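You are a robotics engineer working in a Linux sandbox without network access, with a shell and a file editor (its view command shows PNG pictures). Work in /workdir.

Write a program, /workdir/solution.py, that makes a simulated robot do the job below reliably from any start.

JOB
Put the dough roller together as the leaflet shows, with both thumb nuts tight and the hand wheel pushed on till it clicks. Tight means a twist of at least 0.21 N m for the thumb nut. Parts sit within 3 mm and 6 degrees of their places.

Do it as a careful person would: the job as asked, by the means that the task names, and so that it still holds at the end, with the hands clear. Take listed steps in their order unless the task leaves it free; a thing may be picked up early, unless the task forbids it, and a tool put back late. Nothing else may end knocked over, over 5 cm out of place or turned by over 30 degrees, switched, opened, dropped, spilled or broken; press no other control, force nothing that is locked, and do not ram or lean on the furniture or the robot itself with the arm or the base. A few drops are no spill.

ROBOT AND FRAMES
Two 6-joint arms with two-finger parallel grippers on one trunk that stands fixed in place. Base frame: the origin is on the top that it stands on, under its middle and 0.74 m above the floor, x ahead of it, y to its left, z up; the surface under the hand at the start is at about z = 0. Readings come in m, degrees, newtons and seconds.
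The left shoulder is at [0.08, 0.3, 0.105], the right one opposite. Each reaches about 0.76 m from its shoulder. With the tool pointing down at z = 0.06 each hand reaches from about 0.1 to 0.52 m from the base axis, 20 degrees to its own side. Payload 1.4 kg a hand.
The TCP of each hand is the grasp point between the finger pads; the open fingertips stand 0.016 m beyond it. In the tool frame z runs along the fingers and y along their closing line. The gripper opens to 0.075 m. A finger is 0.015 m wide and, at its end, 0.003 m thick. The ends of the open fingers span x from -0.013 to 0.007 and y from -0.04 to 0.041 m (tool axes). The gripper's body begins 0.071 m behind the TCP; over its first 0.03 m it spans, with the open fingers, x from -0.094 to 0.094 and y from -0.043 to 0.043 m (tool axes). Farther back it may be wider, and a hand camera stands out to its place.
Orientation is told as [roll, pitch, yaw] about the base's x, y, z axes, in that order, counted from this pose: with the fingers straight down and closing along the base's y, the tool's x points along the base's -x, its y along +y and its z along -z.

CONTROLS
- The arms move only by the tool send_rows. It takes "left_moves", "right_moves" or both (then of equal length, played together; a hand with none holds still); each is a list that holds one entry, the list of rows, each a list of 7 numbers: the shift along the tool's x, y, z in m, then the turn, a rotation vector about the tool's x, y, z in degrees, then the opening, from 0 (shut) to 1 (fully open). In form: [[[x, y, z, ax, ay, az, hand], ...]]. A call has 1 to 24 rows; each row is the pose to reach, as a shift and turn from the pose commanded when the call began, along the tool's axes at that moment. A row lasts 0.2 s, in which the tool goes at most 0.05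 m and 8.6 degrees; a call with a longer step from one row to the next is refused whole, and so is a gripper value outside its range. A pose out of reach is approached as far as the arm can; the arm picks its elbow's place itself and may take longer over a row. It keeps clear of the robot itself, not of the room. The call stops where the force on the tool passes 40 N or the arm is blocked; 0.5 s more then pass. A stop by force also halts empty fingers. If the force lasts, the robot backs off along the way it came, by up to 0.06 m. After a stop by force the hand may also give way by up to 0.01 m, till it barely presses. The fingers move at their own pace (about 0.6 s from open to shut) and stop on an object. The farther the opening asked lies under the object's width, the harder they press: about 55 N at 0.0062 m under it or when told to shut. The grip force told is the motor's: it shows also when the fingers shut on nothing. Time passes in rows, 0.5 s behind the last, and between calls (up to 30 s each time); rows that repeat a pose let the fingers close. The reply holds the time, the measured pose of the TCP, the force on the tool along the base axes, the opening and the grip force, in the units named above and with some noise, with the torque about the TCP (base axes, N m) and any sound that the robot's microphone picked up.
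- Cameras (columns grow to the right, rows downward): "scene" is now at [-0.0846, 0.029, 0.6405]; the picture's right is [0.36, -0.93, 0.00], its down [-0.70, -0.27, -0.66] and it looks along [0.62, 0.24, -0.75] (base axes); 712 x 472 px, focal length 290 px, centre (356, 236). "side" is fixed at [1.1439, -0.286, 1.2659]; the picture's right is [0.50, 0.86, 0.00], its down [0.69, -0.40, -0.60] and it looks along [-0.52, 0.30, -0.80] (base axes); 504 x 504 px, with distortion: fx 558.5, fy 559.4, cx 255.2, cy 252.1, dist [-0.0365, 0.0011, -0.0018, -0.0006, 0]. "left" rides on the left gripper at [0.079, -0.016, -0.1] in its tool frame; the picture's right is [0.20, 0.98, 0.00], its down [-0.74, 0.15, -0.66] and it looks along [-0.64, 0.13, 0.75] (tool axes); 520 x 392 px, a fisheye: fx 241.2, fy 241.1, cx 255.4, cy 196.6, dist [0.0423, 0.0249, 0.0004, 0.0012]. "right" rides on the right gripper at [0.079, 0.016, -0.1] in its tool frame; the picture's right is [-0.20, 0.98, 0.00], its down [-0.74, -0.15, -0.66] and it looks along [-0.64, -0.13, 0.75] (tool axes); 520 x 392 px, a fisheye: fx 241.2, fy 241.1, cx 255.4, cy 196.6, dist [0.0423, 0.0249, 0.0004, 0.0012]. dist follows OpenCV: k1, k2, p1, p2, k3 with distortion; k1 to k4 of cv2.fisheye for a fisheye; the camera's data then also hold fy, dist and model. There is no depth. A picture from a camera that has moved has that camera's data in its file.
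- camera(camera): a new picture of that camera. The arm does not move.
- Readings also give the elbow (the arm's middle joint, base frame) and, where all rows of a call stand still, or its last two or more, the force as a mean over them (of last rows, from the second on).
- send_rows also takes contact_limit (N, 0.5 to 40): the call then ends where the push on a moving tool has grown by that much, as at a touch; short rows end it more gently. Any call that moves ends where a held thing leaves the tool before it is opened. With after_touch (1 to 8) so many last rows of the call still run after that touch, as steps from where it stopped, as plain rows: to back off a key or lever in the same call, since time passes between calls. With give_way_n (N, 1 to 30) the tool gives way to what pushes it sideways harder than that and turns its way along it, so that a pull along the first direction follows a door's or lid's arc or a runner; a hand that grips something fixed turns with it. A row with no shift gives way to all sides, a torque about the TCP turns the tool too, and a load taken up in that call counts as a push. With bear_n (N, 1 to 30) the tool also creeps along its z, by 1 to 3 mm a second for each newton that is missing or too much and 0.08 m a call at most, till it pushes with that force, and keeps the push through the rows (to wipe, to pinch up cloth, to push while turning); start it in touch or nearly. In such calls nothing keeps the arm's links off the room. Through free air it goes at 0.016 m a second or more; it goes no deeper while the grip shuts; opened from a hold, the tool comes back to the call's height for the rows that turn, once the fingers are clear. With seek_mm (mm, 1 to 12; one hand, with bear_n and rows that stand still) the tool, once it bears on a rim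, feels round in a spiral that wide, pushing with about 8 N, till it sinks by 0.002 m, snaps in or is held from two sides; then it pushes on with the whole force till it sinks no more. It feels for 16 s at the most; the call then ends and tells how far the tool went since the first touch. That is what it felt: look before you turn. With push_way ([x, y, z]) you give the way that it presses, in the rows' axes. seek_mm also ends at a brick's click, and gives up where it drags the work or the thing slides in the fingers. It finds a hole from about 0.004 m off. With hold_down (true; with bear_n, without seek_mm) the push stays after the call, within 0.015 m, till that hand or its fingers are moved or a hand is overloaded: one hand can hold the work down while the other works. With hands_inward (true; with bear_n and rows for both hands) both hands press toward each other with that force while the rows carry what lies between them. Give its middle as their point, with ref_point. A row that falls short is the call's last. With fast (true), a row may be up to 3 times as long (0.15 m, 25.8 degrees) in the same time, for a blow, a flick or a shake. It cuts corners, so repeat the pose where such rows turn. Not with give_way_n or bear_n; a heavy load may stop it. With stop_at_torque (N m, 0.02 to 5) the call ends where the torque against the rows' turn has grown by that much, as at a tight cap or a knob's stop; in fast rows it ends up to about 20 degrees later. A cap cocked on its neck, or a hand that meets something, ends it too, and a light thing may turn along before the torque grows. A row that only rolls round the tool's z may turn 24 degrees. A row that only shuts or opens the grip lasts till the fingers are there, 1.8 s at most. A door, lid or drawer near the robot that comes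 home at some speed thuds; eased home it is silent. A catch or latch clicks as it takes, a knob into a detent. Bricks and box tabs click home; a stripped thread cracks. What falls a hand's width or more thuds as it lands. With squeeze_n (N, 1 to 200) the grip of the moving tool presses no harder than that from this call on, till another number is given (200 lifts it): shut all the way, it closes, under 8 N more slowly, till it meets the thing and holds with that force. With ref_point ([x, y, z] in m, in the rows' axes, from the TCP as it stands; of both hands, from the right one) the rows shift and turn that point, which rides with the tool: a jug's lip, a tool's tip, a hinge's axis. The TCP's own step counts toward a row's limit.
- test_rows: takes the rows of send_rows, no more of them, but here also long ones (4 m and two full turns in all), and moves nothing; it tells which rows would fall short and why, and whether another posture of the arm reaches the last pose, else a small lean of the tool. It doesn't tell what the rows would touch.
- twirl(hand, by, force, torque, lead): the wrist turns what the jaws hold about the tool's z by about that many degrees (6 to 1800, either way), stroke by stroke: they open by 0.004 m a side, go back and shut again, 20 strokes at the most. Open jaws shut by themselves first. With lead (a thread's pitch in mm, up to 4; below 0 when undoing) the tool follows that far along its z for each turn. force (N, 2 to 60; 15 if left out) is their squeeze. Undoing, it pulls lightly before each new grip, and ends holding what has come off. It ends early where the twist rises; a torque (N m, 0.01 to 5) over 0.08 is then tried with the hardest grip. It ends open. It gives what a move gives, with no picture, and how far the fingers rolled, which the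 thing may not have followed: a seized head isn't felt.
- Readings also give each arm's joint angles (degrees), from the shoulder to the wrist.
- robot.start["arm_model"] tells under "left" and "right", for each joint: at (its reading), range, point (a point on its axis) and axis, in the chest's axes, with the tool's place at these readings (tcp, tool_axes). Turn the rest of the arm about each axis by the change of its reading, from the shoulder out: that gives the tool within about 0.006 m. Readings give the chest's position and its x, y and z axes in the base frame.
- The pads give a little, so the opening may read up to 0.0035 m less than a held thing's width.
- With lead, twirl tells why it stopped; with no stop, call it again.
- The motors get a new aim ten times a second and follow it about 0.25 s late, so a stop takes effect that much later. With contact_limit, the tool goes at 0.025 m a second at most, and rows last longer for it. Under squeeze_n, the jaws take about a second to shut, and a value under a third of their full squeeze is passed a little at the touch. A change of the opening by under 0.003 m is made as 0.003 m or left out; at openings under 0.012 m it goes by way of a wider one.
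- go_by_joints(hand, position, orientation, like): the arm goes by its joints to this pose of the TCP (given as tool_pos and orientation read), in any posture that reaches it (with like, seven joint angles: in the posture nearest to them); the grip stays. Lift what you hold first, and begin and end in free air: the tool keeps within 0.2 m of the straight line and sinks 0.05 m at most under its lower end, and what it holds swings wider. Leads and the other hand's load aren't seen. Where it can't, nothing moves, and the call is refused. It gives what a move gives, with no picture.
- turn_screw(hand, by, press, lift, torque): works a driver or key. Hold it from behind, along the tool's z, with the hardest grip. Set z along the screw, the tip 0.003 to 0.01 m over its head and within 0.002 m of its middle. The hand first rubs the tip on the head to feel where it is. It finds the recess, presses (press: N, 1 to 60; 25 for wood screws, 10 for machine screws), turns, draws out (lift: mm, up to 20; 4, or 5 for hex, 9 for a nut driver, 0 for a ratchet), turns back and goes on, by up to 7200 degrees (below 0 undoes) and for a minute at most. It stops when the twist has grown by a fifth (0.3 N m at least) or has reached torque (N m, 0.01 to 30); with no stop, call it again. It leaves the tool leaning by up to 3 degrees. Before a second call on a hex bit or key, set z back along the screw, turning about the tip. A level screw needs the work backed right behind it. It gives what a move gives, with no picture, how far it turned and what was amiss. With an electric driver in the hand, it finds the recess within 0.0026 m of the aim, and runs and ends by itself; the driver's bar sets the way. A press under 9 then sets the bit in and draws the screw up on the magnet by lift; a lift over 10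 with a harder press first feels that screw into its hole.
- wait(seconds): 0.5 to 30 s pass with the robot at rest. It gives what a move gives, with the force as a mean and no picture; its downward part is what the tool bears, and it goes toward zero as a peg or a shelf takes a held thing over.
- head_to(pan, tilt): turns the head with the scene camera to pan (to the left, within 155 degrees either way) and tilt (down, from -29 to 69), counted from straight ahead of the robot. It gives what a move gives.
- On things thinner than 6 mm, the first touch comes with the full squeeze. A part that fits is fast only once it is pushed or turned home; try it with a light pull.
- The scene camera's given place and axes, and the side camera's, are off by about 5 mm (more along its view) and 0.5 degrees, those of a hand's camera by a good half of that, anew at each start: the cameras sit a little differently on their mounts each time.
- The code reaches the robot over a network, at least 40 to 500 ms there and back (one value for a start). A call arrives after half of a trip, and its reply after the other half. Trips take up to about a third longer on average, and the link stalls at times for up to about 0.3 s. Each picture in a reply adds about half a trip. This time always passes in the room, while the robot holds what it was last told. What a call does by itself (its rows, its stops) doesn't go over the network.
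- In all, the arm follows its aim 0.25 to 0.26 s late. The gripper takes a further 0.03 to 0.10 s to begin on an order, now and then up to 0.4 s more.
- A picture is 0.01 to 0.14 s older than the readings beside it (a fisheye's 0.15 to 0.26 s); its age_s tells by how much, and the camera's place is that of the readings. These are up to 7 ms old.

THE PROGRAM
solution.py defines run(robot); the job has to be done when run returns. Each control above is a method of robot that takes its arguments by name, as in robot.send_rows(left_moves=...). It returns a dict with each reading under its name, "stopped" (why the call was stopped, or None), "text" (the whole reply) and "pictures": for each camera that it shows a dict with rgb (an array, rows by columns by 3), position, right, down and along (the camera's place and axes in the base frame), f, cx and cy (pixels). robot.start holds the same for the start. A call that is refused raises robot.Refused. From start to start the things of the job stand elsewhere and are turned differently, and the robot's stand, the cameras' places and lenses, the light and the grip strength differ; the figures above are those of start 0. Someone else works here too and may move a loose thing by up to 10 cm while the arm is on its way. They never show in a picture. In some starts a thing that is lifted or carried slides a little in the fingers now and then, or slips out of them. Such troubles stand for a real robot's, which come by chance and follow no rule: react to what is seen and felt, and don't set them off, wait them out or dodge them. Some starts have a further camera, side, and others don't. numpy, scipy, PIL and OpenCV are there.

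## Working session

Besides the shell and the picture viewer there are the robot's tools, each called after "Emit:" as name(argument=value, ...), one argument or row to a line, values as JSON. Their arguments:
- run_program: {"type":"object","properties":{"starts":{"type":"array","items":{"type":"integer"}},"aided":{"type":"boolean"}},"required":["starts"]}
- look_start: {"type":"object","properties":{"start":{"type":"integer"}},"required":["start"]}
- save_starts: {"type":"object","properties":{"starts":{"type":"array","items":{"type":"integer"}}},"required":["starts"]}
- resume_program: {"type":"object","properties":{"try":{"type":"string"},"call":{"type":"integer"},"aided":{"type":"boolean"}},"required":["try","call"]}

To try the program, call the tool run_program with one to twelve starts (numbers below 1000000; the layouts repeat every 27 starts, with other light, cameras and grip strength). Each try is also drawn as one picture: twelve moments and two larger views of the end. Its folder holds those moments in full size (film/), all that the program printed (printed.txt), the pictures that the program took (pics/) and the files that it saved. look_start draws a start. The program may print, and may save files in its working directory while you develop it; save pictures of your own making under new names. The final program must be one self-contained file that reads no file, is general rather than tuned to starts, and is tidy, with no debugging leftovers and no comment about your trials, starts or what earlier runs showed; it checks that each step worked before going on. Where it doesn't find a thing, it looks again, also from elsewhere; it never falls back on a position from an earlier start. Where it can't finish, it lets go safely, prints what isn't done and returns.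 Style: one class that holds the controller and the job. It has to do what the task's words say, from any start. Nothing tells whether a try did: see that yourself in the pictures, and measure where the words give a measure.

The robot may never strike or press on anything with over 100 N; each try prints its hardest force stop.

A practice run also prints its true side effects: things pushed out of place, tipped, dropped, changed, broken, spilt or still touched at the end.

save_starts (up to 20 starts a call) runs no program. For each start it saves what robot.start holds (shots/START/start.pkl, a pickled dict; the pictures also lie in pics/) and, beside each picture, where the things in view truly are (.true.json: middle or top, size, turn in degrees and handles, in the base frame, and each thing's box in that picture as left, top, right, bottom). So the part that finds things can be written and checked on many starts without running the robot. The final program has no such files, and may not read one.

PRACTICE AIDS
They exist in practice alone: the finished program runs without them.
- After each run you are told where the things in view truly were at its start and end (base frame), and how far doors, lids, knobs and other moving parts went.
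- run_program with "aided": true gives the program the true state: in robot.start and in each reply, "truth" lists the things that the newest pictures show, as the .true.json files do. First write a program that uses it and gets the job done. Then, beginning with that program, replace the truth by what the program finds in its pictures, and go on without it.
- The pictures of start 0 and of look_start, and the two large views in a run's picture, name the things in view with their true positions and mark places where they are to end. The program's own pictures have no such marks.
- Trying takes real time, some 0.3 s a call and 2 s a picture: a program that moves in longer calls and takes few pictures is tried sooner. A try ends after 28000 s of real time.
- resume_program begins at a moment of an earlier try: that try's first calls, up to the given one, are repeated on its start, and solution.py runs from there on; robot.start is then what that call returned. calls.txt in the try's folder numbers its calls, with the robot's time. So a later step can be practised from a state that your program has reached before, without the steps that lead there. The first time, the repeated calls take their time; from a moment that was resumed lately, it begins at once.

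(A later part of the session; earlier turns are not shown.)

```bash
cd /workdir && cat src/g_job.py
```

```text
    # ------------------------------------------------------------ finding the parts

    def open_table(self, P, nearest=0.07):
        """Which places may hold a further loose part."""
        free = room_for(P[:, None] * [1, 1, 0] + (0.012 if self.untidy else 0.004) * Z, 0.0, self.obstacles()) > 0
        reach = np.min([norm((P - arm_base(arm.side))[:, :2], axis=1) for arm in self.arms], 0)
        for shape, T in self.fixtures:
            if shape is SHAPES["leaflet"]:
                free &= (apply(inv(T), P)[:, 0] < 0) | (np.abs(apply(inv(T), P)[:, 1]) > 0.212)
        return free & (reach > nearest) & (reach < 0.8)

    def forget(self, thing):
        self.things = [t for t in self.things if t is not thing]

    def missing(self, family):
        return sum(len(seats) for kind, seats in STEPS if kind in family) - sum(t.kind in family for t in self.things + self.fitted)

    def identify(self, view, family, T):
        """Which of two look-alikes stands at a pose, and which way round. The kind is None if the view doesn't tell."""
        if len(family) == 1 or abs(T[2, 2]) < 0.7:
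            return family[0], T
        across = np.linspace(-1, 1, 21)[:, None, None]
        if family == ROLLERS:
            gear = 0.021 * (np.sin(across) * X + np.cos(across) * Z) + 0.1385 * Y
            ends = [read(view, T @ turn, gear) for turn in HALF_TURN]
            dark = [end.tints[BLACK] - end.colour[:, 0].mean() / 200 if end.seen else -0.3 for end in ends]
            if abs(dark[0] - dark[1]) < 0.15:
                return None, T
            T = T @ HALF_TURN[np.argmax(dark)]
            line = read(view, T, 0.013 * across * X + np.outer([-0.144, -0.148, -0.152], Y))
        else:
            T = T if T[2, 2] > 0 else T @ FLIPS[family[0]]
            line = read(view, T, 0.0095 * across * X + np.outer([-0.004, 0, 0.004], Y) + 0.02 * Z)
        colour, close = line.colour / (line.colour[:, 0].mean() + 25), norm((T - view.pose)[:3, 3]) < 0.25 and family != ROLLERS
        striped = norm(np.ptp(colour, axis=0)) > 0.25 and norm(np.diff(colour, 2, axis=0), axis=1).max() > 0.08 * close
        wanted = [kind for kind in family if self.missing([kind]) > 0]
        return family[1 - striped] if line.seen else wanted[0] if len(wanted) == 1 else None, T

    def survey(self, view, centre=(0.3, 0.1), radius=0.7):
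        """Adds the loose parts that this view shows and that aren't known yet."""
        for shape, T in self.fixtures[:1]:
            for solid in shape.solids[1:]:
                hide(view, apply(inv(view.pose) @ T, solid.mid + solid.half * list(product((-1, 1), repeat=3))), 1)
        for family in FAMILIES:
            if self.missing(family) <= 0:
                continue
            fallen = self.untidy and family[0] in BLOCKS
            for found in (spot_fallen if fallen else spot)(view, family[0], np.array(centre), radius, len(family) * 2 + 2, self.open_table):
                sight = (view.pose - found.pose)[:3, 3]
                close = norm(sight) < 0.24 and unit(sight)[2] > 0.7
                taken = room_for(apply(found.pose, SHAPES[family[0]].P[::10])[None], 0.0, self.obstacles())[0] < 0.002 - 0.01 * self.untidy
                known = not close and any(kind in family and norm(place - found.pose[:3, 3]) < 0.025 for kind, place in self.mistaken)
                if self.missing(family) > 0 and not taken and not known and found.quality > 0.65 and found.colour > 0.5:
                    kind, T = self.identify(view, family, found.pose)
                    if kind:
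                        T = T if fallen else planar(*T[:2, 3], yaw_of(T)) @ RESTS[kind]
                        self.things.append(Record(kind=kind, pose=T, home=None, sure=close or kind not in BLOCKS))

    def find_leaflet(self, view):
        if all(shape is not SHAPES["leaflet"] for shape, _ in self.fixtures):
            for found in spot(view, "leaflet", apply(self.frame, [0.15, 0.15, 0]), 0.15, 4):
                T = inv(self.frame) @ found.pose
                if found.quality > 0.63 and abs(yaw_of(T)) < 0.25 and T[0, 3] > 0.1:
                    self.fixtures.append((SHAPES["leaflet"], found.pose))
                    return

    def find_tins(self, view):
        for T in spot_tins(view, np.arange(0.15, 0.85, 0.008), np.arange(-0.75, -0.1, 0.008)):
            if all(shape is not SHAPES["tin"] or norm((T - known)[:3, 3]) > 0.05 for shape, known in self.fixtures):
                self.fixtures.append((SHAPES["tin"], T))

    def search(self, kinds):
        """Looks about, with the head and then with the hands, till all loose parts of these kinds are known."""
        left, right = self.arms
        for pan, heading in ((-35, 145), (15, 145), (35, -80)):
            if self.missing(kinds) > 0:
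                self.travel(right, rad([-130, 20, 62, 80, 0, 0]))
                self.travel(left, rad([heading, 45, 25, 80, 0, 0]))
                view = self.scene_view(self.look_round(pan, 55))
                self.find_leaflet(view)
                self.find_tins(view)
                self.survey(view)
        for arm, heading in ((left, -40), (right, 20), (left, 45), (right, 65), (left, -85), (left, 0), (left, 85), (right, -10)):
            if self.missing(kinds) > 0:
                self.travel(arm, self.parked(arm, heading * arm.side))
                self.survey(self.look(arm))

    def hunt(self, thing):
        """Looks from close by for a part that is no longer where it was."""
        thing.pose = shift(-thing.pose[2, 3] * Z) @ thing.pose
        for _ in range(3):
            if self.missing(family_of(thing.kind)) > 0:
                self.survey(self.look(self.look_at(thing)), thing.pose[:3, 3], 0.22)

    def confirm(self, arm, thing):
        """Finds a loose part anew with a hand's camera; it may have been moved, or mistaken."""
        view, shape, level = self.look(arm), SHAPES[thing.kind], np.kron(np.eye(2), thing.pose[:3, :3].T)
        tilt = 0.04 / shape.extent.max()
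        seen = self.sight(arm, view, shape, thing.pose, level @ variance(7, 7, 1, tilt, tilt, 5) @ level.T, 0.65 if thing.kind in BLOCKS else 0.58)
        self.forget(thing)
        if seen is None:
            self.mistaken.append((thing.kind, thing.pose[:3, 3]))
            return False
        thing.pose = seen
        if not thing.sure:
            kind, thing.pose = self.identify(view, family_of(thing.kind), seen)
            thing.kind, thing.sure = kind or thing.kind, True
        self.things.append(thing)
        return True

    # ------------------------------------------------------------ planning

    def ease(self, arm, tools):
        """How well each tool pose suits the arm: 0 at best, less where it has failed, -inf if it can't be reached."""
        q = self.posture(arm, tools)
        slack = np.nan_to_num(np.minimum(q - LOW, HIGH - q).min(-1), nan=-1)
        failed = sum(3 * np.exp(-4 * (((tools - T) * [1, 1, 1, 10]) ** 2).sum((-1, -2))) for T in arm.failed)
        return np.where(slack > rad(2), -1.5 * ramp(slack, rad(11), rad(2)) ** 2 - failed, -np.inf)

    def merit(self, arm, tools, width, thing, grace=0.0):
        """The same, with the room round the hand."""
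        merit = self.ease(arm, tools)
        able = np.isfinite(merit)
        if able.any():
            room = self.room(arm, self.posture(arm, tools[able]), width, thing) + grace
            merit[able] += np.where(room > -TOUCH, -2 * ramp(room, 0.01, TOUCH) ** 2 - 3 * ramp(room, TOUCH, -TOUCH), -np.inf)
        return merit

    def taking(self, arm, thing, how, T, skews=((0, 0),)):
        """For each grasp of a part that stands at T: its merit, the tool's pose in the part's frame, and the opening."""
        tips, shape, ways = shift(apply(how.grasps, TIP[None])[:, 0]), SHAPES[thing.kind], []
        for skew, tilt in skews:
            tools = tips @ pose(rot(rad(skew) * T[2, :3]) @ rot(rad(tilt) * X)) @ inv(tips) @ how.grasps
            gape = min(how.width + 0.016 + 0.0004 * abs(skew), FULL_OPENING)
            merit = sum(self.merit(arm, shift(rise * Z) @ T @ tools, gape, thing) for rise in (0, HOVER)) / 2
            ways.append((merit - np.hypot(skew, 1.5 * tilt) / 15, tools, gape))
        merit, tools, gapes = map(np.array, zip(*ways))
        tools, hand = tools[merit.argmax(0), np.arange(len(tips))], hand_balls(arm.side, how.width + 0.016)
        clash = room_for(apply(how.grasps, hand[:, :3]), hand[:, 3], [(shape, np.eye(4))]) < 0.004
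        blind = ramp(self.outlook(arm, shift(HOVER * Z) @ T @ tools, apply(T, tips[0, :3, 3]), thing), 0.6, -1)
        return Record(merit=np.where(clash, -np.inf, merit.max(0) - 1.5 * blind), tools=tools, gapes=gapes[merit.argmax(0)])

    def release(self, arm, thing, seats, grasps):
        """How far short of its seat a part has to be let go with these grasps, and the merit of that."""
        how = HANDLING[thing.kind]
        falls = np.arange(0, how.fall + 1e-6, 0.003)
        merit = np.array([self.merit(arm, self.frame @ shift(fall * how.way) @ seats @ grasps, how.width + 0.004, thing) - 25 * fall
                          for fall in falls])
        return falls[merit.argmax(0)], merit.max(0)

    def giving(self, arm, thing, seat):
        """For each grasp, the best way round to put the part in, and its merit."""
        how = HANDLING[thing.kind]
        seats = seat @ how.turns
        above = self.frame @ shift((how.above - 0.01) * how.way) @ seats[:, None] @ how.grasps
        merit = self.ease(arm, above) - how.turn_cost[:, None]
        turn, grasp = np.nonzero(merit >= np.maximum(np.sort(merit, 0)[-min(4, len(seats))], -99))
        merit[:] = -np.inf
        if len(turn):
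            merit[turn, grasp] = (self.merit(arm, above[turn, grasp], how.width, thing) - how.turn_cost[turn]
                                  + self.release(arm, thing, seats[turn], how.grasps[grasp])[1])
        stretch = max(norm((apply(self.frame, seat[:3, 3]) - arm_base(arm.side))[:2]) - 0.49, 0)
        return seats[merit.argmax(0)], merit.max(0) - how.cost - stretch * (50 if thing.kind == "nut" else 15)

    def tipping(self, arm, thing, how):
        """For each grasp of a fallen block, the best way to lay it down a quarter turn nearer to upright, and its merit."""
        P = PLACES[self.open_table(PLACES, 0.18)]
        room = room_for(P[:, None], 0.0, self.obstacles(thing), 0.12)
        place = P[np.argmax(room - 0.4 * np.abs(norm(P - arm_base(arm.side), axis=1) - 0.3))]
        lies = LIES[thing.kind][1:] if thing.pose[2, 2] < -0.5 else LIES[thing.kind][:1]
        stops = (shift(place) @ HEADINGS[:, None] @ lies).reshape(-1, 4, 4)
        merit = self.merit(arm, stops[:, None] @ how.grasps, how.width + 0.016, thing)
        merit += np.where(how.grasps[:, 2, 2] < -0.6, merit, -np.inf).max(1, keepdims=True)
        return stops[merit.argmax(0)], merit.max(0)

    def plan(self, thing, how, gives):
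        """The best way to take a part: straight to its goal, or first to a place on the table from where it can be."""
        takes = [self.taking(arm, thing, how, thing.pose) for arm in self.arms]
        if max((take.merit - how.cost / 4).max() for take in takes) < -1.5:
            takes = [self.taking(arm, thing, how, thing.pose, how.skews) for arm in self.arms]

        def choose(merits, bonus=0.0, stop=None):
            k, n = np.unravel_index(np.argmax(merits), np.shape(merits))
            return Record(merit=np.max(merits) + bonus, arm=self.arms[k], thing=thing, grasp=how.grasps[n], width=how.width,
                          tool=takes[k].tools[n], gape=takes[k].gapes[n], goal=gives[k][0][n] if stop is None else stop,
                          last=stop is None and how is HANDLING[thing.kind],
                          reach=max((take.merit - how.cost / 4).max() for take in takes))

        best = choose([take.merit + give for take, (_, give) in zip(takes, gives)])
        if best.merit > max(give.max() for _, give in gives) - 1.5 or thing.kind in STANDS:
            return best
        headings = HEADINGS[:8] if how is HANDLING[thing.kind] else HEADINGS
        stops = (shift(PLACES[self.open_table(PLACES, 0.18), None]) @ headings).reshape(-1, 4, 4) @ lie_of(thing)
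        P = SHAPES[thing.kind].P
        room = room_for(apply(stops, P[::len(P) // 40]), 0.0, self.obstacles(thing), 0.04)
        stops, room = stops[room > 0.025], room[room > 0.025]

        def rated(merits):
            return np.array([[self.ease(arm, stops @ how.grasps[n]) + merit[n] for n in np.argsort(-merit)[:12]]
                             for arm, merit in zip(self.arms, merits)]).max((0, 1))

        firsts, seconds = [take.merit - how.cost / 4 for take in takes], [give for _, give in gives]
        rough = rated(firsts) + rated(seconds) + 20 * room - norm(stops[:, :3, 3] - self.frame[:3, 3] + 0.15 * X, axis=1)
        for stop in stops[np.argsort(-rough)[:12 * np.isfinite(rough).any()]]:
            there = np.array([self.taking(arm, thing, how, stop).merit for arm in self.arms])
            plan = choose(there + firsts, (there + seconds).max() - 1.5, stop)
            best = plan if plan.merit > best.merit + 0.1 else best
        return best

    def shoves(self, thing):
        """Ways to push a part over the table by one of its sides: merit, arm, and the tool's first and last pose."""
        shape, lie = SHAPES[thing.kind], lie_of(thing)
        how = HANDLING[thing.kind] if lie[2, 2] > 0.5 else TIPPING[thing.kind][round(abs(lie[2, 1]))]
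        ground = thing.pose @ inv(lie)
        for face, slant in product(range(0, 360, 90), (0, 25, -25)):
            inward, way = turned(Z, [face, face + slant])[:, :3, 0]
            places = ground @ shift(np.outer([0.02, 0.04, 0.06], way)) @ lie
            if room_for(apply(places, shape.P[::10]), 0.0, self.obstacles(thing)).min() < 0.008:
                continue
            reach = min(norm(places[-1, :3, 3] - arm_base(arm.side)) for arm in self.arms)
            gain = max(-4, *(self.taking(arm, thing, how, places[-1]).merit.max() for arm in self.arms)) - 20 * abs(reach - 0.35)
            ray = 0.008 * Z - np.outer(np.arange(0, 0.15, 0.001), inward)
            beside = ray[np.argmax(distance(shape, apply(inv(lie), ray)) > 0.017)]
            tools = ground @ shift([[HOVER * Z], [0 * Z], [0.07 * way]]) @ holds([1e3 * beside], range(0, 360, 30), (0, 20, 40), 0, (0, 20, -20))[0]
            for arm in self.arms:
                merit = self.merit(arm, tools, 0.012, thing).min(0) + 2 * (tools[1, :, :3, 2] @ -Z)
                yield merit.max() + gain - abs(slant) / 50, arm, *inv(thing.pose) @ tools[1:, merit.argmax()]
```

```bash
cd /workdir && cat src/h_work.py
```

```text
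    # ------------------------------------------------------------ taking a part and putting it down

    def approach(self, arm, thing, tool):
        """Looks at a loose part once more from close by, and brings the tool to this pose in the part's frame."""
        if not self.travel(arm, self.posture(arm, shift(HOVER * Z) @ thing.pose @ tool)) or not self.confirm(arm, thing):
            return False
        target = thing.pose @ tool
        if not np.isfinite(self.merit(arm, target[None], arm.opening, thing, 0.002)[0]):
            return False
        for height, slack in ((0.02, 8), (0, 2)):
            if self.glide(arm, shift(height * Z) @ target):
                self.trim(arm, shift(height * Z) @ target, TIP, variance(2.5, 2.5, slack, 1.5, 1.5, 2), 2)
        if norm(apply(self.tool(arm), TIP) - apply(target, TIP)) < 0.007:
            return True
        self.rise(arm, HOVER)
        return False

    def pick(self, plan):
        """Takes a part. False if the hand didn't get to it."""
        arm, thing = plan.arm, plan.thing
        arm.opening = plan.gape
        arm.failed.append(thing.pose @ plan.tool)
        if not self.approach(arm, thing, plan.tool):
            return False
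        self.set_fingers(arm, 0)
        if abs(arm.width - plan.width) > GRIP_PLAY:
            self.set_fingers(arm, max(arm.width + 0.008, plan.gape))
        if thing.kind in STANDS and thing.home is None:
            self.fixtures.append((SHAPES[STANDS[thing.kind]], thing.pose))
        if not self.on_frame(thing):
            thing.home = thing.pose
        thing.grip = inv(plan.grasp @ twist(gap(np.eye(4), inv(thing.pose @ plan.tool) @ self.tool(arm)) * [1, 0, 1, 0, 1, 0]))
        arm.held, thing.width = thing, plan.width
        self.rise(arm, HOVER)
        arm.failed.pop()
        return True

    def shove(self, thing):
        """Pushes a part that no grasp reaches to a better place, with the shut fingers. False if that can't be done."""
        merit, arm, start, end = max(self.shoves(thing), key=lambda way: way[0], default=[-np.inf] * 4)
        if not np.isfinite(merit):
            return False
        arm.opening = 0.012
        arm.failed.append(thing.pose @ start)
        if self.approach(arm, thing, start):
            self.glide(arm, thing.pose @ end, 0.2, free=False)
            self.rise(arm, 0.06)
            self.forget(thing)
            thing.pose = thing.pose @ end @ inv(start)
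        return True

    def let_go(self, arm, way=Z):
        """Opens the fingers a little, and draws them off the part."""
        thing, arm.held = arm.held, None
        thing.pose = self.tool(arm) @ thing.grip
        self.relax(arm)
        self.set_fingers(arm, thing.width + 0.007)
        closing = self.tool(arm)[:3, 1]
        self.rise(arm, 0.05, unit(way - closing * (way @ closing)))

    def put_down(self, arm, place):
        """Sets the held part on the table: at this place, or where it came from if the arm doesn't get there."""
        thing = arm.held
        for place in (place, thing.home):
            if self.travel(arm, self.posture(arm, shift(0.03 * Z) @ place @ inv(thing.grip))):
                break
            arm.failed.append(place @ inv(thing.grip))
        self.sight_held(arm, self.look(arm))
        for height in (0.012, -0.008):
            self.glide(arm, shift(height * Z) @ place @ inv(thing.grip), 0.2, free=height > 0)
        self.let_go(arm)
        thing.pose = shift((thing.pose - place)[:3, 3] * [1, 1, 0]) @ place

    # ------------------------------------------------------------ putting a part in

    def tool_at(self, arm, seat, height):
        """Where the tool is when its part is that far from a seat."""
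        return self.frame @ shift(height * HANDLING[arm.held.kind].way) @ seat @ inv(arm.held.grip)

    def offset(self, kind, seat, T):
        """How far a part at T (in the frame) is from a seat along its way in, and beside that way, at its worse end."""
        how = HANDLING[kind]
        d = apply(T, how.ends) - apply(seat, how.ends)
        return (d @ how.way).max(), norm(np.cross(d, how.way), axis=1).max()

    def held_offset(self, arm, seat):
        return self.offset(arm.held.kind, seat, inv(self.frame) @ self.tool(arm) @ arm.held.grip)

    def swung(self, arm, q, height):
        """A posture raised by the shoulder alone, which leaves all other joints where friction holds them."""
        return q + LIFT * height / (self.motion(arm, (self.tool(arm, q) @ arm.held.grip)[:3, 3], q)[2] @ LIFT)

    def locate(self, arm):
        """Finds the held part and the frame in one picture."""
        view = self.look(arm)
        self.sight_held(arm, view)
        self.sight_frame(arm, view)

    def line_up(self, arm, seat):
        """Brings the held part right before where it engages, by sight."""
        how = HANDLING[arm.held.kind]
        for _ in range(4):
            self.locate(arm)
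            entry = self.posture(arm, self.tool_at(arm, seat, how.entry))
            if not (np.abs(entry - np.clip(entry, LOW, HIGH)) < rad(1)).all():
                return False
            hover = self.tool(arm, self.swung(arm, entry, 0.006)) if how.way[2] else self.tool_at(arm, seat, how.entry + 0.005)
            if self.held_offset(arm, seat)[0] > how.entry + 0.017:
                self.glide(arm, hover)
            elif not self.trim(arm, hover, arm.held.grip[:3, 3], how.tolerance):
                break
        return True

    def wiggle(self, arm, seat, height):
        """Moves the held part round in a growing spiral, turning it to and fro, while it is pushed toward this height."""
        how, grip = HANDLING[arm.held.kind], arm.held.grip
        angle = np.linspace(0, 8 * np.pi, 41)[:, None]
        size = np.minimum(0.3 + angle / 28, (8 * np.pi - angle) / 3)
        round_about = 0.0065 * size * (np.cos(angle) * X + np.sin(angle) * np.cross(how.way, X))
        parts = shift(round_about + height * how.way) @ seat @ pose(rot(rad(1.5) * size * np.sin(0.62 * angle) * Z))
        path = self.posture(arm, self.frame @ parts @ inv(grip))
        self.follow(arm, np.where(np.isnan(path), arm.q, path), free=False)

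    def work_in(self, arm, seat, depth):
        """Whether the held part has come this near to its seat. If it hasn't, it is wiggled."""
        for wiggled in (False, True):
            self.locate(arm)
            height, beside = self.held_offset(arm, seat)
            if wiggled or height < depth and beside < 0.004:
                return height < depth and beside < 0.004
            self.wiggle(arm, seat, min(height, HANDLING[arm.held.kind].entry) - 0.009)

    def let_down(self, arm, seat):
        """Moves the held part in with a light push. False if it doesn't go in."""
        how = HANDLING[arm.held.kind]
        depth = how.entry - 0.014 - self.held_offset(arm, seat)[0]
        if how.way[2]:
            self.follow(arm, [self.swung(arm, arm.q, depth)], 0.15, free=False)
        else:
            self.glide(arm, shift(depth * self.frame[:3, :3] @ how.way) @ self.tool(arm), 0.15, free=False)
        if not self.work_in(arm, seat, how.entry - 0.0035):
            return False
        fall = how.loose + self.release(arm, arm.held, seat[None], inv(arm.held.grip)[None])[0][0]
        if how.loose or self.held_offset(arm, seat)[0] < fall + 0.002:
            return True
        self.glide(arm, self.tool_at(arm, seat, fall if fall else -0.005), 0.2, free=False)
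        return self.work_in(arm, seat, 1.3 * fall + 0.005) or self.held_offset(arm, seat)[0] < how.entry - 0.015

    def put_in(self, arm, seat):
        """Puts the held part into its seat, or else back where it came from. True if it was let go in the seat."""
        how = HANDLING[arm.held.kind]
        if self.travel(arm, self.posture(arm, self.tool_at(arm, seat, how.above))):
            for across, along in ((0, 0), (-1.5, 0), (1.5, 0), (0, 2), (0, -2)):
                if not self.line_up(arm, shift((across * X + along * np.cross(how.way, X)) / 1e3) @ seat):
                    break
                if self.let_down(arm, seat):
                    self.let_go(arm, Z if how.way[2] else -self.tool(arm)[:3, 2])
                    self.set_fingers(arm, FULL_OPENING)
                    return True
                self.glide(arm, self.tool_at(arm, seat, how.entry + 0.008))
            self.rise(arm, 0.03, self.frame[:3, :3] @ how.way)
        arm.failed.append(self.tool_at(arm, seat, how.above - 0.01))
        self.put_down(arm, arm.held.home)
        return False

    def inspect(self, arm, thing, seat, heights):
        """Seeks a part at about these heights over its seat. Gives its pose in the frame, or None."""
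        view = self.look(arm)
        self.sight_frame(arm, view)
        way, others = HANDLING[thing.kind].way, self.screens(arm, view, thing.pose)
        spread = variance(*(0.8 + 2.2 * np.abs(way @ seat[:3, :3])), 2, 2, 1)
        fits = [fit(view, SHAPES[thing.kind], inv(view.pose) @ self.frame @ shift(h * way) @ seat, spread, others) for h in heights]
        found = max(fits, key=lambda f: f.quality + 0.1 * (f is fits[0]))
        return inv(self.frame) @ view.pose @ found.pose if found.quality > 0.45 and found.support > 15 else None

    def check(self, arm, thing, seat):
        """Whether a part that was let go rests where it should. If it sticks on its way there, it is pushed home."""
        how, T = HANDLING[thing.kind], None
        for count in range(4):
            T = self.inspect(self.look_at(thing) if count else arm, thing, seat, np.arange(how.loose, how.entry + 0.006, 0.006))
            if T is None:
                continue
            thing.pose, (height, beside) = self.frame @ T, self.offset(thing.kind, seat, T)
            if height < how.loose + 0.004 and beside < 0.004:
                thing.pose = self.frame @ shift((T - seat)[:3, 3] * [1, 1, 0]) @ seat
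                self.fitted.append(thing)
                self.forget(thing)
                return True
            if count in (1, 2) and beside < 0.004:
                shape, end = SHAPES[thing.kind], max(how.ends, key=lambda end: T[:3, :3] @ end @ how.way)
                face = 0.009 if thing.kind == "wheel" else (shape.centre + shape.extent)[2]
                self.push(thing, apply(T, 0.55 * end) + face * how.way, [8, 14])
        if T is None:
            self.forget(thing)
        return False

    # ------------------------------------------------------------ the nuts and the wheel

    def stroke(self, arm, nut):
        """The longest clockwise run of grasps round a nut that the arm can follow."""
        best, score = [], -np.inf
        for lean in range(0, 51, 5):
            grasps = holds([NUT_RIM], np.arange(270, -270, -STROKE_STEP), [lean], 0)[0]
            tools = shift([[0 * Z], [0.012 * Z]]) @ nut.pose @ grasps
            fine = (self.ease(arm, tools) > -0.3).all(0)
            if fine.any():
                fine[fine] = (self.room(arm, self.posture(arm, tools[:, fine]), 0.046, nut) > TOUCH).all(0)
            for run in np.split(np.arange(len(fine)), np.flatnonzero(np.diff(fine)) + 1):
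                run = run[max(len(run) - 25, 0) // 2:][:25]
                if fine[run[0]] and len(run) - lean / 8 > score:
                    best, score = grasps[run], len(run) - lean / 8
        return best

    def tighten(self, arm, path):
        """Turns a nut in small steps with the full grip, till it resists enough. Gives the twist that it took."""
        self.set_fingers(arm, 0)
        twists = []
        for before, q in zip(path, path[1:]):
            self.play(arm, [self.rest(arm, q) + np.clip((q - before) / rad(0.05), -1, 1) * PLAY] * 2)
            twists.append(self.reply[arm.name + "_torque"][2] - WRIST_DRAG)
            if min(twists[-2:]) > TWIST or self.reply["stopped"]:
                break
        return max(twists)

    def screw(self, nut, seat):
        """Runs a nut down stroke by stroke, with a light grip that slips once it is seated, and then tightens it."""
        seat = shift(seat[:3, 3])
        nut.pose = self.frame @ seat
        arm, grasps = max(((arm, self.stroke(arm, nut)) for arm in self.arms),
                          key=lambda way: len(way[1]) - 100 * norm((nut.pose[:3, 3] - arm_base(way[0].side))[:2]))
        if len(grasps) < 4:
            raise RuntimeError("there is no room to turn a nut")
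        height, arm.opening = HANDLING["nut"].loose, 0.048
        self.travel(arm, self.posture(arm, nut.pose @ shift(0.04 * Z) @ grasps[0]))
        self.sight_frame(arm, self.look(arm))
        self.glide(arm, self.frame @ seat @ shift(height * Z) @ grasps[0])
        for count in range(20 + 600 // len(grasps)):
            T = self.inspect(arm, nut, seat, height + np.array([0, -0.002, 0.002]))
            before, height = height, height - 0.0003 if T is None else (T - seat)[2, 3]
            stud = self.frame @ seat @ shift((height - 0.001) * Z)
            self.trim(arm, stud @ grasps[0], TIP, variance(2, 2, 2.5, 2, 2, 5), 1)
            if height < 0.002 and before - height < 1e-5 * len(grasps) or height < -0.002:
                tools = stud @ turned(Z, np.arange(0, -STROKE_STEP * min(len(grasps) - 1, 8), -1.5)) @ grasps[0]
                twist = self.tighten(arm, self.posture(arm, tools))
            else:
                self.set_fingers(arm, 0.029)
                self.follow(arm, self.posture(arm, stud @ grasps[::-2][::-1]), free=False, relax=False)
                twist = 0
            self.relax(arm)
            self.set_fingers(arm, 0.048)
            if twist > TWIST:
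                self.rise(arm, 0.05)
                return
            path = self.posture(arm, stud @ grasps[::2])
            self.follow(arm, path[np.abs(path - arm.q).max(1).argmin()::-1])
        raise RuntimeError("a nut didn't get tight")

    def press(self, arm, force):
        """Pushes with the fingertips for a moment, by laying the aim beyond them."""
        bend = self.bend(arm, arm.q, force, apply(self.tool(arm), TIP))
        self.play(arm, [self.rest(arm, arm.q) + bend + np.clip(bend, -0.7 * PLAY, 0.7 * PLAY)] * 4, 0.3)
        self.play(arm, [self.rest(arm, arm.q)] * 2, 0.5)

    def push(self, thing, point, forces):
        """Pushes a part along its way in, with the fingertips on either side of a point (in the frame), till it clicks."""
        way, slants = HANDLING[thing.kind].way, range(-40, 41, 10)
        R = rot(np.cross(Z, way) * np.pi / 2) @ Rotation.from_euler("XYZ", list(product(slants, slants, range(0, 360, 30))), True).as_matrix() @ DOWN
        tools = pose(R, point - R @ [0.001, 0, 0.016])
        merit = [np.minimum(self.merit(arm, self.frame @ shift(0.004 * way) @ tools, 0.022, None), self.merit(arm, self.frame @ shift(0.05 * way) @ tools, 0.022, None))
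                 - 30 * (1 + R[:, :, 2] @ way) for arm in self.arms]
        if not np.isfinite(np.max(merit)):
            return
        k, n = np.unravel_index(np.argmax(merit), np.shape(merit))
        arm, (away, near, nearer, beyond) = self.arms[k], self.frame @ shift(np.outer([0.05, 0.03, 0.02, -0.005], way)) @ tools[n]
        arm.opening = 0.022
        arm.failed.append(beyond)
        if self.travel(arm, self.posture(arm, away)):
            for tool in (near, nearer):
                self.sight_frame(arm, self.look(arm))
                self.glide(arm, tool)
                self.trim(arm, tool, TIP, variance(*(1.5 + 1.5 * np.abs(way)), 3, 3, 3))
            self.glide(arm, beyond, 0.15, free=False)
            for force in forces:
                if not self.snapped:
                    self.press(arm, -force * self.frame[:3, :3] @ way)
            self.rise(arm, 0.05, self.frame[:3, :3] @ way)

    def push_on(self, wheel, seat):
        """Pushes the wheel along its shaft till it clicks."""
        for _ in range(4):
            if not self.snapped:
                self.push(wheel, seat[:3, 3] - 0.009 * Y, range(8, 37, 4))
        if not self.snapped:
            raise RuntimeError("the wheel didn't click")

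    # ------------------------------------------------------------ the job

    def find_frame(self, picture):
        view = self.scene_view(picture)
        for found in spot(view, "frame", np.array([0.38, 0.12]), 0.25, 2)[:1]:
            if found.quality > 0.65:
                self.frame = planar(*found.pose[:2, 3], wrap(yaw_of(found.pose), np.pi))
                self.fixtures = [(SHAPES["frame"], self.frame), (SHAPES["mast"], np.eye(4))]

    def get_ready(self):
        """Finds the frame, learns where the hands' cameras sit, and seeks the parts."""
        pictures = self.robot.start["pictures"]
        self.find_frame(pictures["scene"])
        for pan in (0, 40, -30):
            if self.frame is None:
                self.find_frame(self.look_round(pan, 50))
        if self.frame is None:
            raise RuntimeError("the roller's frame wasn't found")
        for arm in self.arms:
            arm.mount = find_mount(view_of(pictures[arm.name]), arm.side, arm.width)
            self.sight_frame(arm, self.hand_view(arm, pictures[arm.name]))
            self.anchor(arm)
            self.follow(arm, self.route(arm, self.parked(arm, np.degrees(arm.q[0]) * arm.side)), pause=1)
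        self.search([kind for kind, _ in STEPS])

    def on_frame(self, thing):
        return thing.pose[2, 3] > 0.045 and (np.abs((inv(self.frame) @ thing.pose)[:2, 3]) < [0.1, 0.17]).all() and thing.home is not None

    def loose(self, kind):
        """The loose parts that will do as this kind, each in that kind's frame; those that lie best come first."""
        things = [t for t in self.things if t.kind == kind or {t.kind, kind} == set(BUSHES)]
        for thing in things:
            if thing.kind != kind:
                thing.kind, thing.pose = kind, thing.pose @ FLIPS[kind]
        ranks = [round(t.pose[2, 2] - 0.3) + 3 * self.on_frame(t) for t in things]
        return [thing for thing, rank in zip(things, ranks) if rank == max(ranks)]

    def candidates(self, kind):
        """The parts to choose from. They are sought if none is known, and looked at from close by if in doubt."""
        searches = 0
        for _ in range(20):
            things = self.loose(kind)
            upright = bool(things) and things[0].pose[2, 2] > 0.8
            doubtful = [t for t in (things if upright else self.things) if t.kind == kind and not t.sure]
            if doubtful:
                if not self.confirm(self.look_at(doubtful[0]), doubtful[0]):
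                    self.hunt(doubtful[0])
            elif not upright and self.missing(family_of(kind)) > 0 and searches < 3:
                self.search(family_of(kind))
                searches, self.untidy, self.mistaken = searches + 1, self.untidy or searches > 0, self.mistaken * (searches != 1)
            else:
                break
        if not self.loose(kind):
            raise RuntimeError(f"no {kind} was found")
        return self.loose(kind)

    def choose(self, kind, seat):
        """The best next move toward getting a part into a seat."""
        things = self.candidates(kind)
        if things[0].pose[2, 2] > 0.8 or kind not in BLOCKS:
            gives = [self.giving(arm, things[0], seat) for arm in self.arms]
            plans = [self.plan(thing, HANDLING[kind], gives) for thing in things]
        else:
            plans = [self.plan(thing, how, [self.tipping(arm, thing, how) for arm in self.arms]) for thing in things for how in TIPPING[kind]]
        return max(plans, key=lambda plan: (plan.merit, plan.reach))

    def carry_out(self, plan):
        """True if the plan's part is in its seat afterwards."""
        arm, thing = plan.arm, plan.thing
        if plan.reach < -2.5 and thing.kind not in STANDS and not self.on_frame(thing) and self.shove(thing):
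            return False
        if not np.isfinite(plan.merit):
            raise RuntimeError(f"the {thing.kind} can't be reached")
        if not self.pick(plan):
            return False
        if plan.last:
            return self.put_in(arm, plan.goal) and self.check(arm, thing, plan.goal)
        self.put_down(arm, plan.goal)
        thing.sure = thing.pose[2, :3] @ thing.home[2, :3] > 0.9
        return False

    def fit_part(self, kind, seat):
        """Gets a part of this kind into a seat, trying anew after whatever goes amiss."""
        self.snapped = False
        for arm in self.arms:
            arm.failed = []
        for _ in range(20):
            plan, known = self.choose(kind, seat), len(self.things)
            try:
                if self.carry_out(plan):
                    return plan.thing
            except InterruptedError:
                self.rise(plan.arm, 0.02)
                if plan.last and self.offset(kind, plan.goal, inv(self.frame) @ plan.thing.pose)[1] < 0.005 and self.check(plan.arm, plan.thing, plan.goal):
                    return plan.thing
            if len(self.things) < known:
                self.hunt(plan.thing)
        raise RuntimeError(f"the {kind} couldn't be put in")

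    def withdraw(self):
        """Puts back what is still held, and takes the hands clear."""
        for arm in self.arms:
            if arm.held:
                with suppress(InterruptedError):
                    self.put_down(arm, arm.held.home)
        for arm in self.arms:
            self.travel(arm, self.parked(arm))

    def work(self):
        undone = [(kind, seat) for kind, seats in STEPS for seat in seats]
        try:
            self.get_ready()
            while undone:
                kind, seat = undone[0]
                thing = self.fit_part(kind, seat)
                if kind == "nut":
                    self.screw(thing, seat)
                elif kind == "wheel":
                    self.push_on(thing, seat)
                self.built = joined(self.built, SHAPES[kind], (inv(self.frame) @ thing.pose)[:3, 3])
                undone.pop(0)
        except (RuntimeError, self.robot.Refused) as trouble:
            print(f"Stopped: {trouble}. Not done: {', '.join(kind for kind, _ in undone)}.")
        if self.frame is not None:
            self.withdraw()


def run(robot):
    Assembler(robot).work()
```

```bash
cd /workdir && cat dev/harness.py dev/build.py dev/ed.py
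```

```text
# ================= dev harness
import pickle, base64, time, traceback, functools
np.set_printoptions(suppress=True, linewidth=200, precision=2)
MMDEG = np.array([1e3] * 3 + [180 / np.pi] * 3)
LOG = Record(calls=0, depth=0, view=None, drawn=[], t0=time.time(), parts=0, A=None, extra=None, texts=[], fits=[], plays=False, screwing=False, file=open('log.txt', 'w'))
COLS = [(0, 255, 0), (0, 255, 255), (255, 0, 255), (255, 255, 0)]


def say(*a):
    print("%4d" % LOG.calls + "  " * LOG.depth, *a, flush=True, file=LOG.file)
    if a[0] in ("END", "LOST", "STOPPED", "TEXT", "tighten"):
        print("%4d" % LOG.calls, *a, flush=True)


class Counted:
    def __init__(self, robot):
        self.r, self.start, self.Refused = robot, robot.start, robot.Refused

    def __getattr__(self, name):
        def call(**k):
            out = getattr(self.r, name)(**k)
            LOG.calls += 1
            if out.get("clock", 0) > CAP:
                raise KeyboardInterrupt
            if out.get("stopped"):
                say("STOPPED", name, out["stopped"])
            if "out of reach" in out.get("text", ""):
                say("REACH", [l for l in out["text"].splitlines() if "out of reach" in l])
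            for l in out.get("text", "").splitlines():
                if l.strip() and "joints allow" not in l and "out of reach" not in l and not l.startswith(("clock", "left_", "right_", "chest", "head pan", "stops so far")) and name != "camera" and not l.startswith("stopped"):
                    say("TEXT", name, l[:200])
                    LOG.texts.append(l)
            return out
        return call


def overlay(view, shape, T, col):
    if LOG.view is not view.rgb:
        LOG.view, LOG.im = view.rgb, cv2.resize(view.rgb, None, fx=2, fy=2, interpolation=cv2.INTER_CUBIC)
    P = edges_in(view, shape, T)[0]
    if len(P):
        for u in (project(view, apply(T, P)) + .5) * 2 - .5:
            cv2.circle(LOG.im, (int(round(u[0])), int(round(u[1]))), 0, COLS[col], -1)
    cv2.imwrite("o%04d.jpg" % LOG.calls, (LOG.im[::-1, ::-1] if view.fisheye else LOG.im)[..., ::-1], [1, 88])


def traced(name, before=None, after=None):
    f = getattr(Assembler, name)

    def g(self, *a, **k):
        memo = before(self, *a, **k) if before else None
        LOG.depth += 1
        try:
            out = f(self, *a, **k)
        finally:
            LOG.depth -= 1
        if after:
            after(self, out, memo, *a, **k)
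        return out
    setattr(Assembler, name, g)


def dump(A, tag):
    kinds = {id(s): k for k, s in SHAPES.items()}
    d = {k: v for k, v in vars(A).items() if k not in ("robot", "reply", "fixtures", "get_ready")}
    d["fixtures"] = [(kinds.get(id(s)) or s, T) for s, T in A.fixtures]
    pickle.dump((LOG.calls, d, LOG.extra), open("s%04d_%s.pkl" % (LOG.calls, tag.replace(" ", "")), "wb"))


_fit = fit
def fit(*a, **k):
    LOG.fit = _fit(*a, **k)
    LOG.fits = LOG.fits[-30:] + [LOG.fit]
    return LOG.fit


def force(A, arm):
    return "F %s w %.1f" % (np.round(A.reply[arm.name + "_ft_force"], 0), arm.width * 1e3)


def a_sight(A, out, memo, arm, view, shape, T, doubt):
    kind = next((k for k, s in SHAPES.items() if s is shape), "?")
    say("sight", arm.name, kind, "q %.2f n %d" % (LOG.fit.quality, LOG.fit.support), None if out is None else gap(T, out) * MMDEG,
        "err", np.degrees(arm.error[:6]), arm.error[6:] * 1e3)
    overlay(view, shape, inv(view.pose) @ (T if out is None else out), 2 * (out is None))


def a_held(A, out, memo, arm, view):
    say("held", out, "q %.2f n %d" % (LOG.fit.quality, LOG.fit.support), gap(memo, arm.held.grip) * MMDEG)
    overlay(Record(**vars(view) | {"free": view.whole}), SHAPES[arm.held.kind], inv(arm.mount) @ arm.held.grip, 1)


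DATA, DOWN4 = [], pose(DOWN)
def a_play(A, out, memo, arm, *a, **k):
    DATA.append((LOG.calls, arm.side, arm.held and arm.held.kind, arm.held and arm.held.grip, memo, arm.q, arm.aim, A.reply[arm.name + "_ft_force"], A.reply[arm.name + "_torque"]))
    if LOG.plays:
        say("step", "yaw %.1f" % np.degrees(yaw_of(A.tool(arm) @ DOWN4)), force(A, arm), A.reply[arm.name + "_grip_force"], A.reply[arm.name + "_torque"], np.degrees(arm.aim - arm.q))
traced("play", lambda A, arm, *a, **k: arm.q, a_play)


def a_follow(A, out, memo, arm, path, *a, **k):
    if VERBOSE:
        say("follow", arm.name, len(path), "moved", np.degrees(path[-1] - memo), "miss", np.degrees(arm.q - path[-1]), force(A, arm))


def b_part(A, kind, seat):
    LOG.extra = None
    dump(A, kind)
    if LOG.parts >= PARTS:
        raise KeyboardInterrupt
    LOG.parts += 1
    say("=====", kind, seat[:3, 3] * 1e3, "clock", A.reply["clock"], "real %.0f" % (time.time() - LOG.t0))


def b_pick(A, p):
    say("pick", p.arm.name, p.thing.kind, "at", p.thing.pose[:3, 3] * 1e3, "yaw %.0f" % np.degrees(yaw_of(p.thing.pose)), "merit %.2f" % p.merit,
        "z", p.grasp[:3, 2], "stop", None if p.stop is None else p.stop[:2, 3])


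def b_put(A, arm, seat):
    LOG.extra = (arm.name, seat)
    dump(A, "put")
    say("put_in")


def a_down(A, out, memo, arm, seat):
    say("let_down", out, "at", gap(arm.frame @ seat, A.tool(arm) @ arm.held.grip) * MMDEG if arm.held else None, force(A, arm))


traced("sight", None, a_sight)
traced("sight_held", lambda A, arm, view: arm.held.grip, a_held)
traced("follow", lambda A, arm, *a, **k: arm.q, a_follow)
traced("fit_part", b_part)
traced("pick", b_pick, lambda A, out, m, p: say("picked", out, force(A, p.arm)))
traced("put_in", b_put, lambda A, out, m, *a: say("put", out))
def b_inspect(A, *a):
    LOG.fits = []
def a_inspect(A, out, memo, arm, thing, seat, heights):
    fits = LOG.fits[-len(heights):]
    best = max(fits, key=lambda f: f.quality + 0.1 * (f is fits[0]))
    say("inspect", thing.kind, "q", np.array([f.quality for f in fits]), "n %d" % best.support, None if out is None else gap(seat, out) * MMDEG)
    overlay(LOG.last, SHAPES[thing.kind], best.pose, 1)
traced("inspect", b_inspect, a_inspect)
traced("hand_view", None, lambda A, out, *a: setattr(LOG, "last", out))
traced("wiggle", lambda A, arm, seat, h: say("wiggle from", gap(arm.frame @ seat, A.tool(arm) @ arm.held.grip) * MMDEG, force(A, arm)))
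traced("check", None, lambda A, out, m, *a: say("check", out))
traced("shove", lambda A, t: say("shove", t.pose[:2, 3] * 1e3), lambda A, out, m, *a: say("pulled", out))
traced("travel", None, lambda A, out, m, arm, goal: out or say("TRAVEL FAILED", np.degrees(goal), np.degrees(arm.q)))
traced("put_down", lambda A, *a: say("put_down"))
traced("let_go", lambda A, *a: say("let_go"))
traced("let_down", lambda A, arm, seat: say("let_down from", gap(arm.frame @ seat, A.tool(arm) @ arm.held.grip) * MMDEG), a_down)
traced("trim", lambda A, arm, T, point, *a: gap(A.tool(arm) @ shift(point), T @ shift(point)) * MMDEG,
       lambda A, out, m, arm, T, point, *a: say("trim", out, m, "->", gap(A.tool(arm) @ shift(point), T @ shift(point)) * MMDEG))
traced("route", None, lambda A, out, m, arm, goal: say("route", arm.name, len(out), "to", np.degrees(goal).round(0)))
traced("survey", lambda A, *a, **k: len(A.things), lambda A, out, n, *a, **k: n != len(A.things) and say("known", " ".join("%s(%d,%d)" % (t.kind[:5], *t.pose[:2, 3] * 1e3) for t in A.things)))
traced("search", lambda A, kinds: say("search", kinds[:2]), lambda A, out, m, kinds: say("missing", {k: A.missing([k]) for k in kinds if A.missing([k])}))
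traced("find_tins", None, lambda A, *a: say("tins", [(T[:2, 3] * 1e3).round() for s, T in A.fixtures if s is SHAPES["tin"]]))
traced("holding", lambda A, arm: arm.held, lambda A, out, m, arm: m and not out and say("LOST", m.kind, "w %.1f" % (arm.width * 1e3), "at", A.tool(arm)[:3, 3] * 1e3))
traced("stroke", None, lambda A, out, m, arm, nut: say("stroke", arm.name, len(out) * STROKE_STEP, out[0][:3, 2] if len(out) else None))
traced("tighten", lambda A, *a: (dump(A, "tighten"), setattr(LOG, "plays", True)), lambda A, out, m, *a: (say("tighten", out), setattr(LOG, "plays", False)))
traced("press", lambda A, arm, f: A.tool(arm), lambda A, out, m, arm, f: say("press", f, "moved", gap(m, A.tool(arm)) * MMDEG, A.snapped))
traced("relax", lambda A, arm: LOG.screwing and say("turned", force(A, arm), A.reply[arm.name + "_grip_force"], A.reply[arm.name + "_torque"], np.degrees(arm.aim - arm.q)))
traced("screw", lambda A, *a: (dump(A, "screw"), setattr(LOG, "screwing", True)), lambda A, *a: setattr(LOG, "screwing", False))
traced("push_on", lambda A, *a: dump(A, "push"))

_fit_part, _screw, _push = Assembler.fit_part, Assembler.screw, Assembler.push_on
SEEN = {}
def d_fit_part(A, kind, seat):
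    n = SEEN[kind] = SEEN.get(kind, -1) + 1
    done = [t for t in A.fitted if t.kind == kind]
    if n < len(done):
        return done[n]
    if A.only is None or kind.split()[0] in A.only:
        return _fit_part(A, kind, seat)
def d_after(f):
    def g(A, thing, seat):
        global TWIST
        if thing is not None and not getattr(thing, "done", False):
            if A.only and "strip" in A.only and SEEN["nut"] == 1:
                TWIST = 1.2
            f(A, thing, seat)
            thing.done = True
    return g
Assembler.fit_part, Assembler.screw, Assembler.push_on = d_fit_part, d_after(_screw), d_after(_push)


def run(robot):
    A = LOG.A = Assembler(Counted(robot))
    A.only = None
    if ONLY and "left_tool_pos" in robot.start:
        here = np.r_[robot.start["left_tool_pos"], robot.start["right_tool_pos"]]
        key = min(ONLY, key=lambda k: norm(here - k))
        A.only = ONLY[key] if norm(here - key) < 0.002 else None
        say("only", A.only)
    try:
        if RESUME:
            LOG.calls, d, extra = pickle.loads(base64.b64decode(RESUME))
            d["fixtures"] = [(SHAPES[s] if isinstance(s, str) else s, T) for s, T in d["fixtures"]]
            vars(A).update(d)
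            A.get_ready = lambda: None
            if "left_tool_pos" in robot.start:
                A.take(robot.start)
            else:
                A.take(A.robot.wait(seconds=0.5))
            script(A, extra)
        else:
            A.work()
    except KeyboardInterrupt:
        say("dev stop")
    except Exception:
        traceback.print_exc(file=__import__("sys").stdout)
    LOG.extra = None
    dump(A, "end")
    pickle.dump(DATA, open("data.pkl", "wb"))
    say("END fitted", len(A.fitted), "clock", A.reply["clock"], "real %.0f" % (time.time() - LOG.t0))


def script(A, extra):
    if extra:
        arm = next(a for a in A.arms if a.name == extra[0])
        thing = arm.held
        A.put_in(arm, extra[1]) and A.check(arm, thing, extra[1])
    A.work()
"""python3 dev/build.py [parts=N] [resume=state.pkl] [script=file] [v=1] | final"""
import sys,glob,base64
o=dict(a.split('=') for a in sys.argv[1:] if '=' in a)
s=''.join(open(f).read() for f in sorted(glob.glob('/workdir/src/*.py')))
if 'final' not in sys.argv:
    s+=open('/workdir/dev/harness.py').read()
    s+='\nPARTS, VERBOSE, RESUME = %s, %s, %r\n'%(o.get('parts',99),o.get('v',0),base64.b64encode(open(glob.glob(o['resume'])[0],'rb').read()).decode() if 'resume' in o else None)
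    import pickle
    only={}
    for item in o.get('only','').split(';'):
        if item:
            st,kinds=item.split(':');d=pickle.load(open(f'/workdir/shots/{st}/start.pkl','rb'))
            only[tuple(round(v,3) for v in d['left_tool_pos']+d['right_tool_pos'])]=kinds.split(',')
    s+='ONLY = %r\nCAP = %s\n'%(only,o.get('cap',2400))
    if 'script' in o: s+=open(o['script']).read()
compile(s,'s','exec');open('/workdir/solution.py','w').write(s)
def sub(f,a,b,n=1):
    p='/workdir/'+f if '/' in f else __import__('glob').glob('/workdir/src/'+f+'_*.py')[0]
    s=open(p).read();assert s.count(a)==n,(f,s.count(a),a[:80]);open(p,'w').write(s.replace(a,b))
def method(f,name,new):
    import re
    p=__import__('glob').glob('/workdir/src/'+f+'_*.py')[0];s=open(p).read()
    m=re.search(r'^    def %s\(.*?(?=^    def |^    # ---|^def |\Z)'%name,s,re.S|re.M);assert m,name
    tail=m[0][len(m[0].rstrip('\n')):]
    open(p,'w').write(s[:m.start()]+(new.strip('\n')+tail if new.strip() else '')+s[m.end():])
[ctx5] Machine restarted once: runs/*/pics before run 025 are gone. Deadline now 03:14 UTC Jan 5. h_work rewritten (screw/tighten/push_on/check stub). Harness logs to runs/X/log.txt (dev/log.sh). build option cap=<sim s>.
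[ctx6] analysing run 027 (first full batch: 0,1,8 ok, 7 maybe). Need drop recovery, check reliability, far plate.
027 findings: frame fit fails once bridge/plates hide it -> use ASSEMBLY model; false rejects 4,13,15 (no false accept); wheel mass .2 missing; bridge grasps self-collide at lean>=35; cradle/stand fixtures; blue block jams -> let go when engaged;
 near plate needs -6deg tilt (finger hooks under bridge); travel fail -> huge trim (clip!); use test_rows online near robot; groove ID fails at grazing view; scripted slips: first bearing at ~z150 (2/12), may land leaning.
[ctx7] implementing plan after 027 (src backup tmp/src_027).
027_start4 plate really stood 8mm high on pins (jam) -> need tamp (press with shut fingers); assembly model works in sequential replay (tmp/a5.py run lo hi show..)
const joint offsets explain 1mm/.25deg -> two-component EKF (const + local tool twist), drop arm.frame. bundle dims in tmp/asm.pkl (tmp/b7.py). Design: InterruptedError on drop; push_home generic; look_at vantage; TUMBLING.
```

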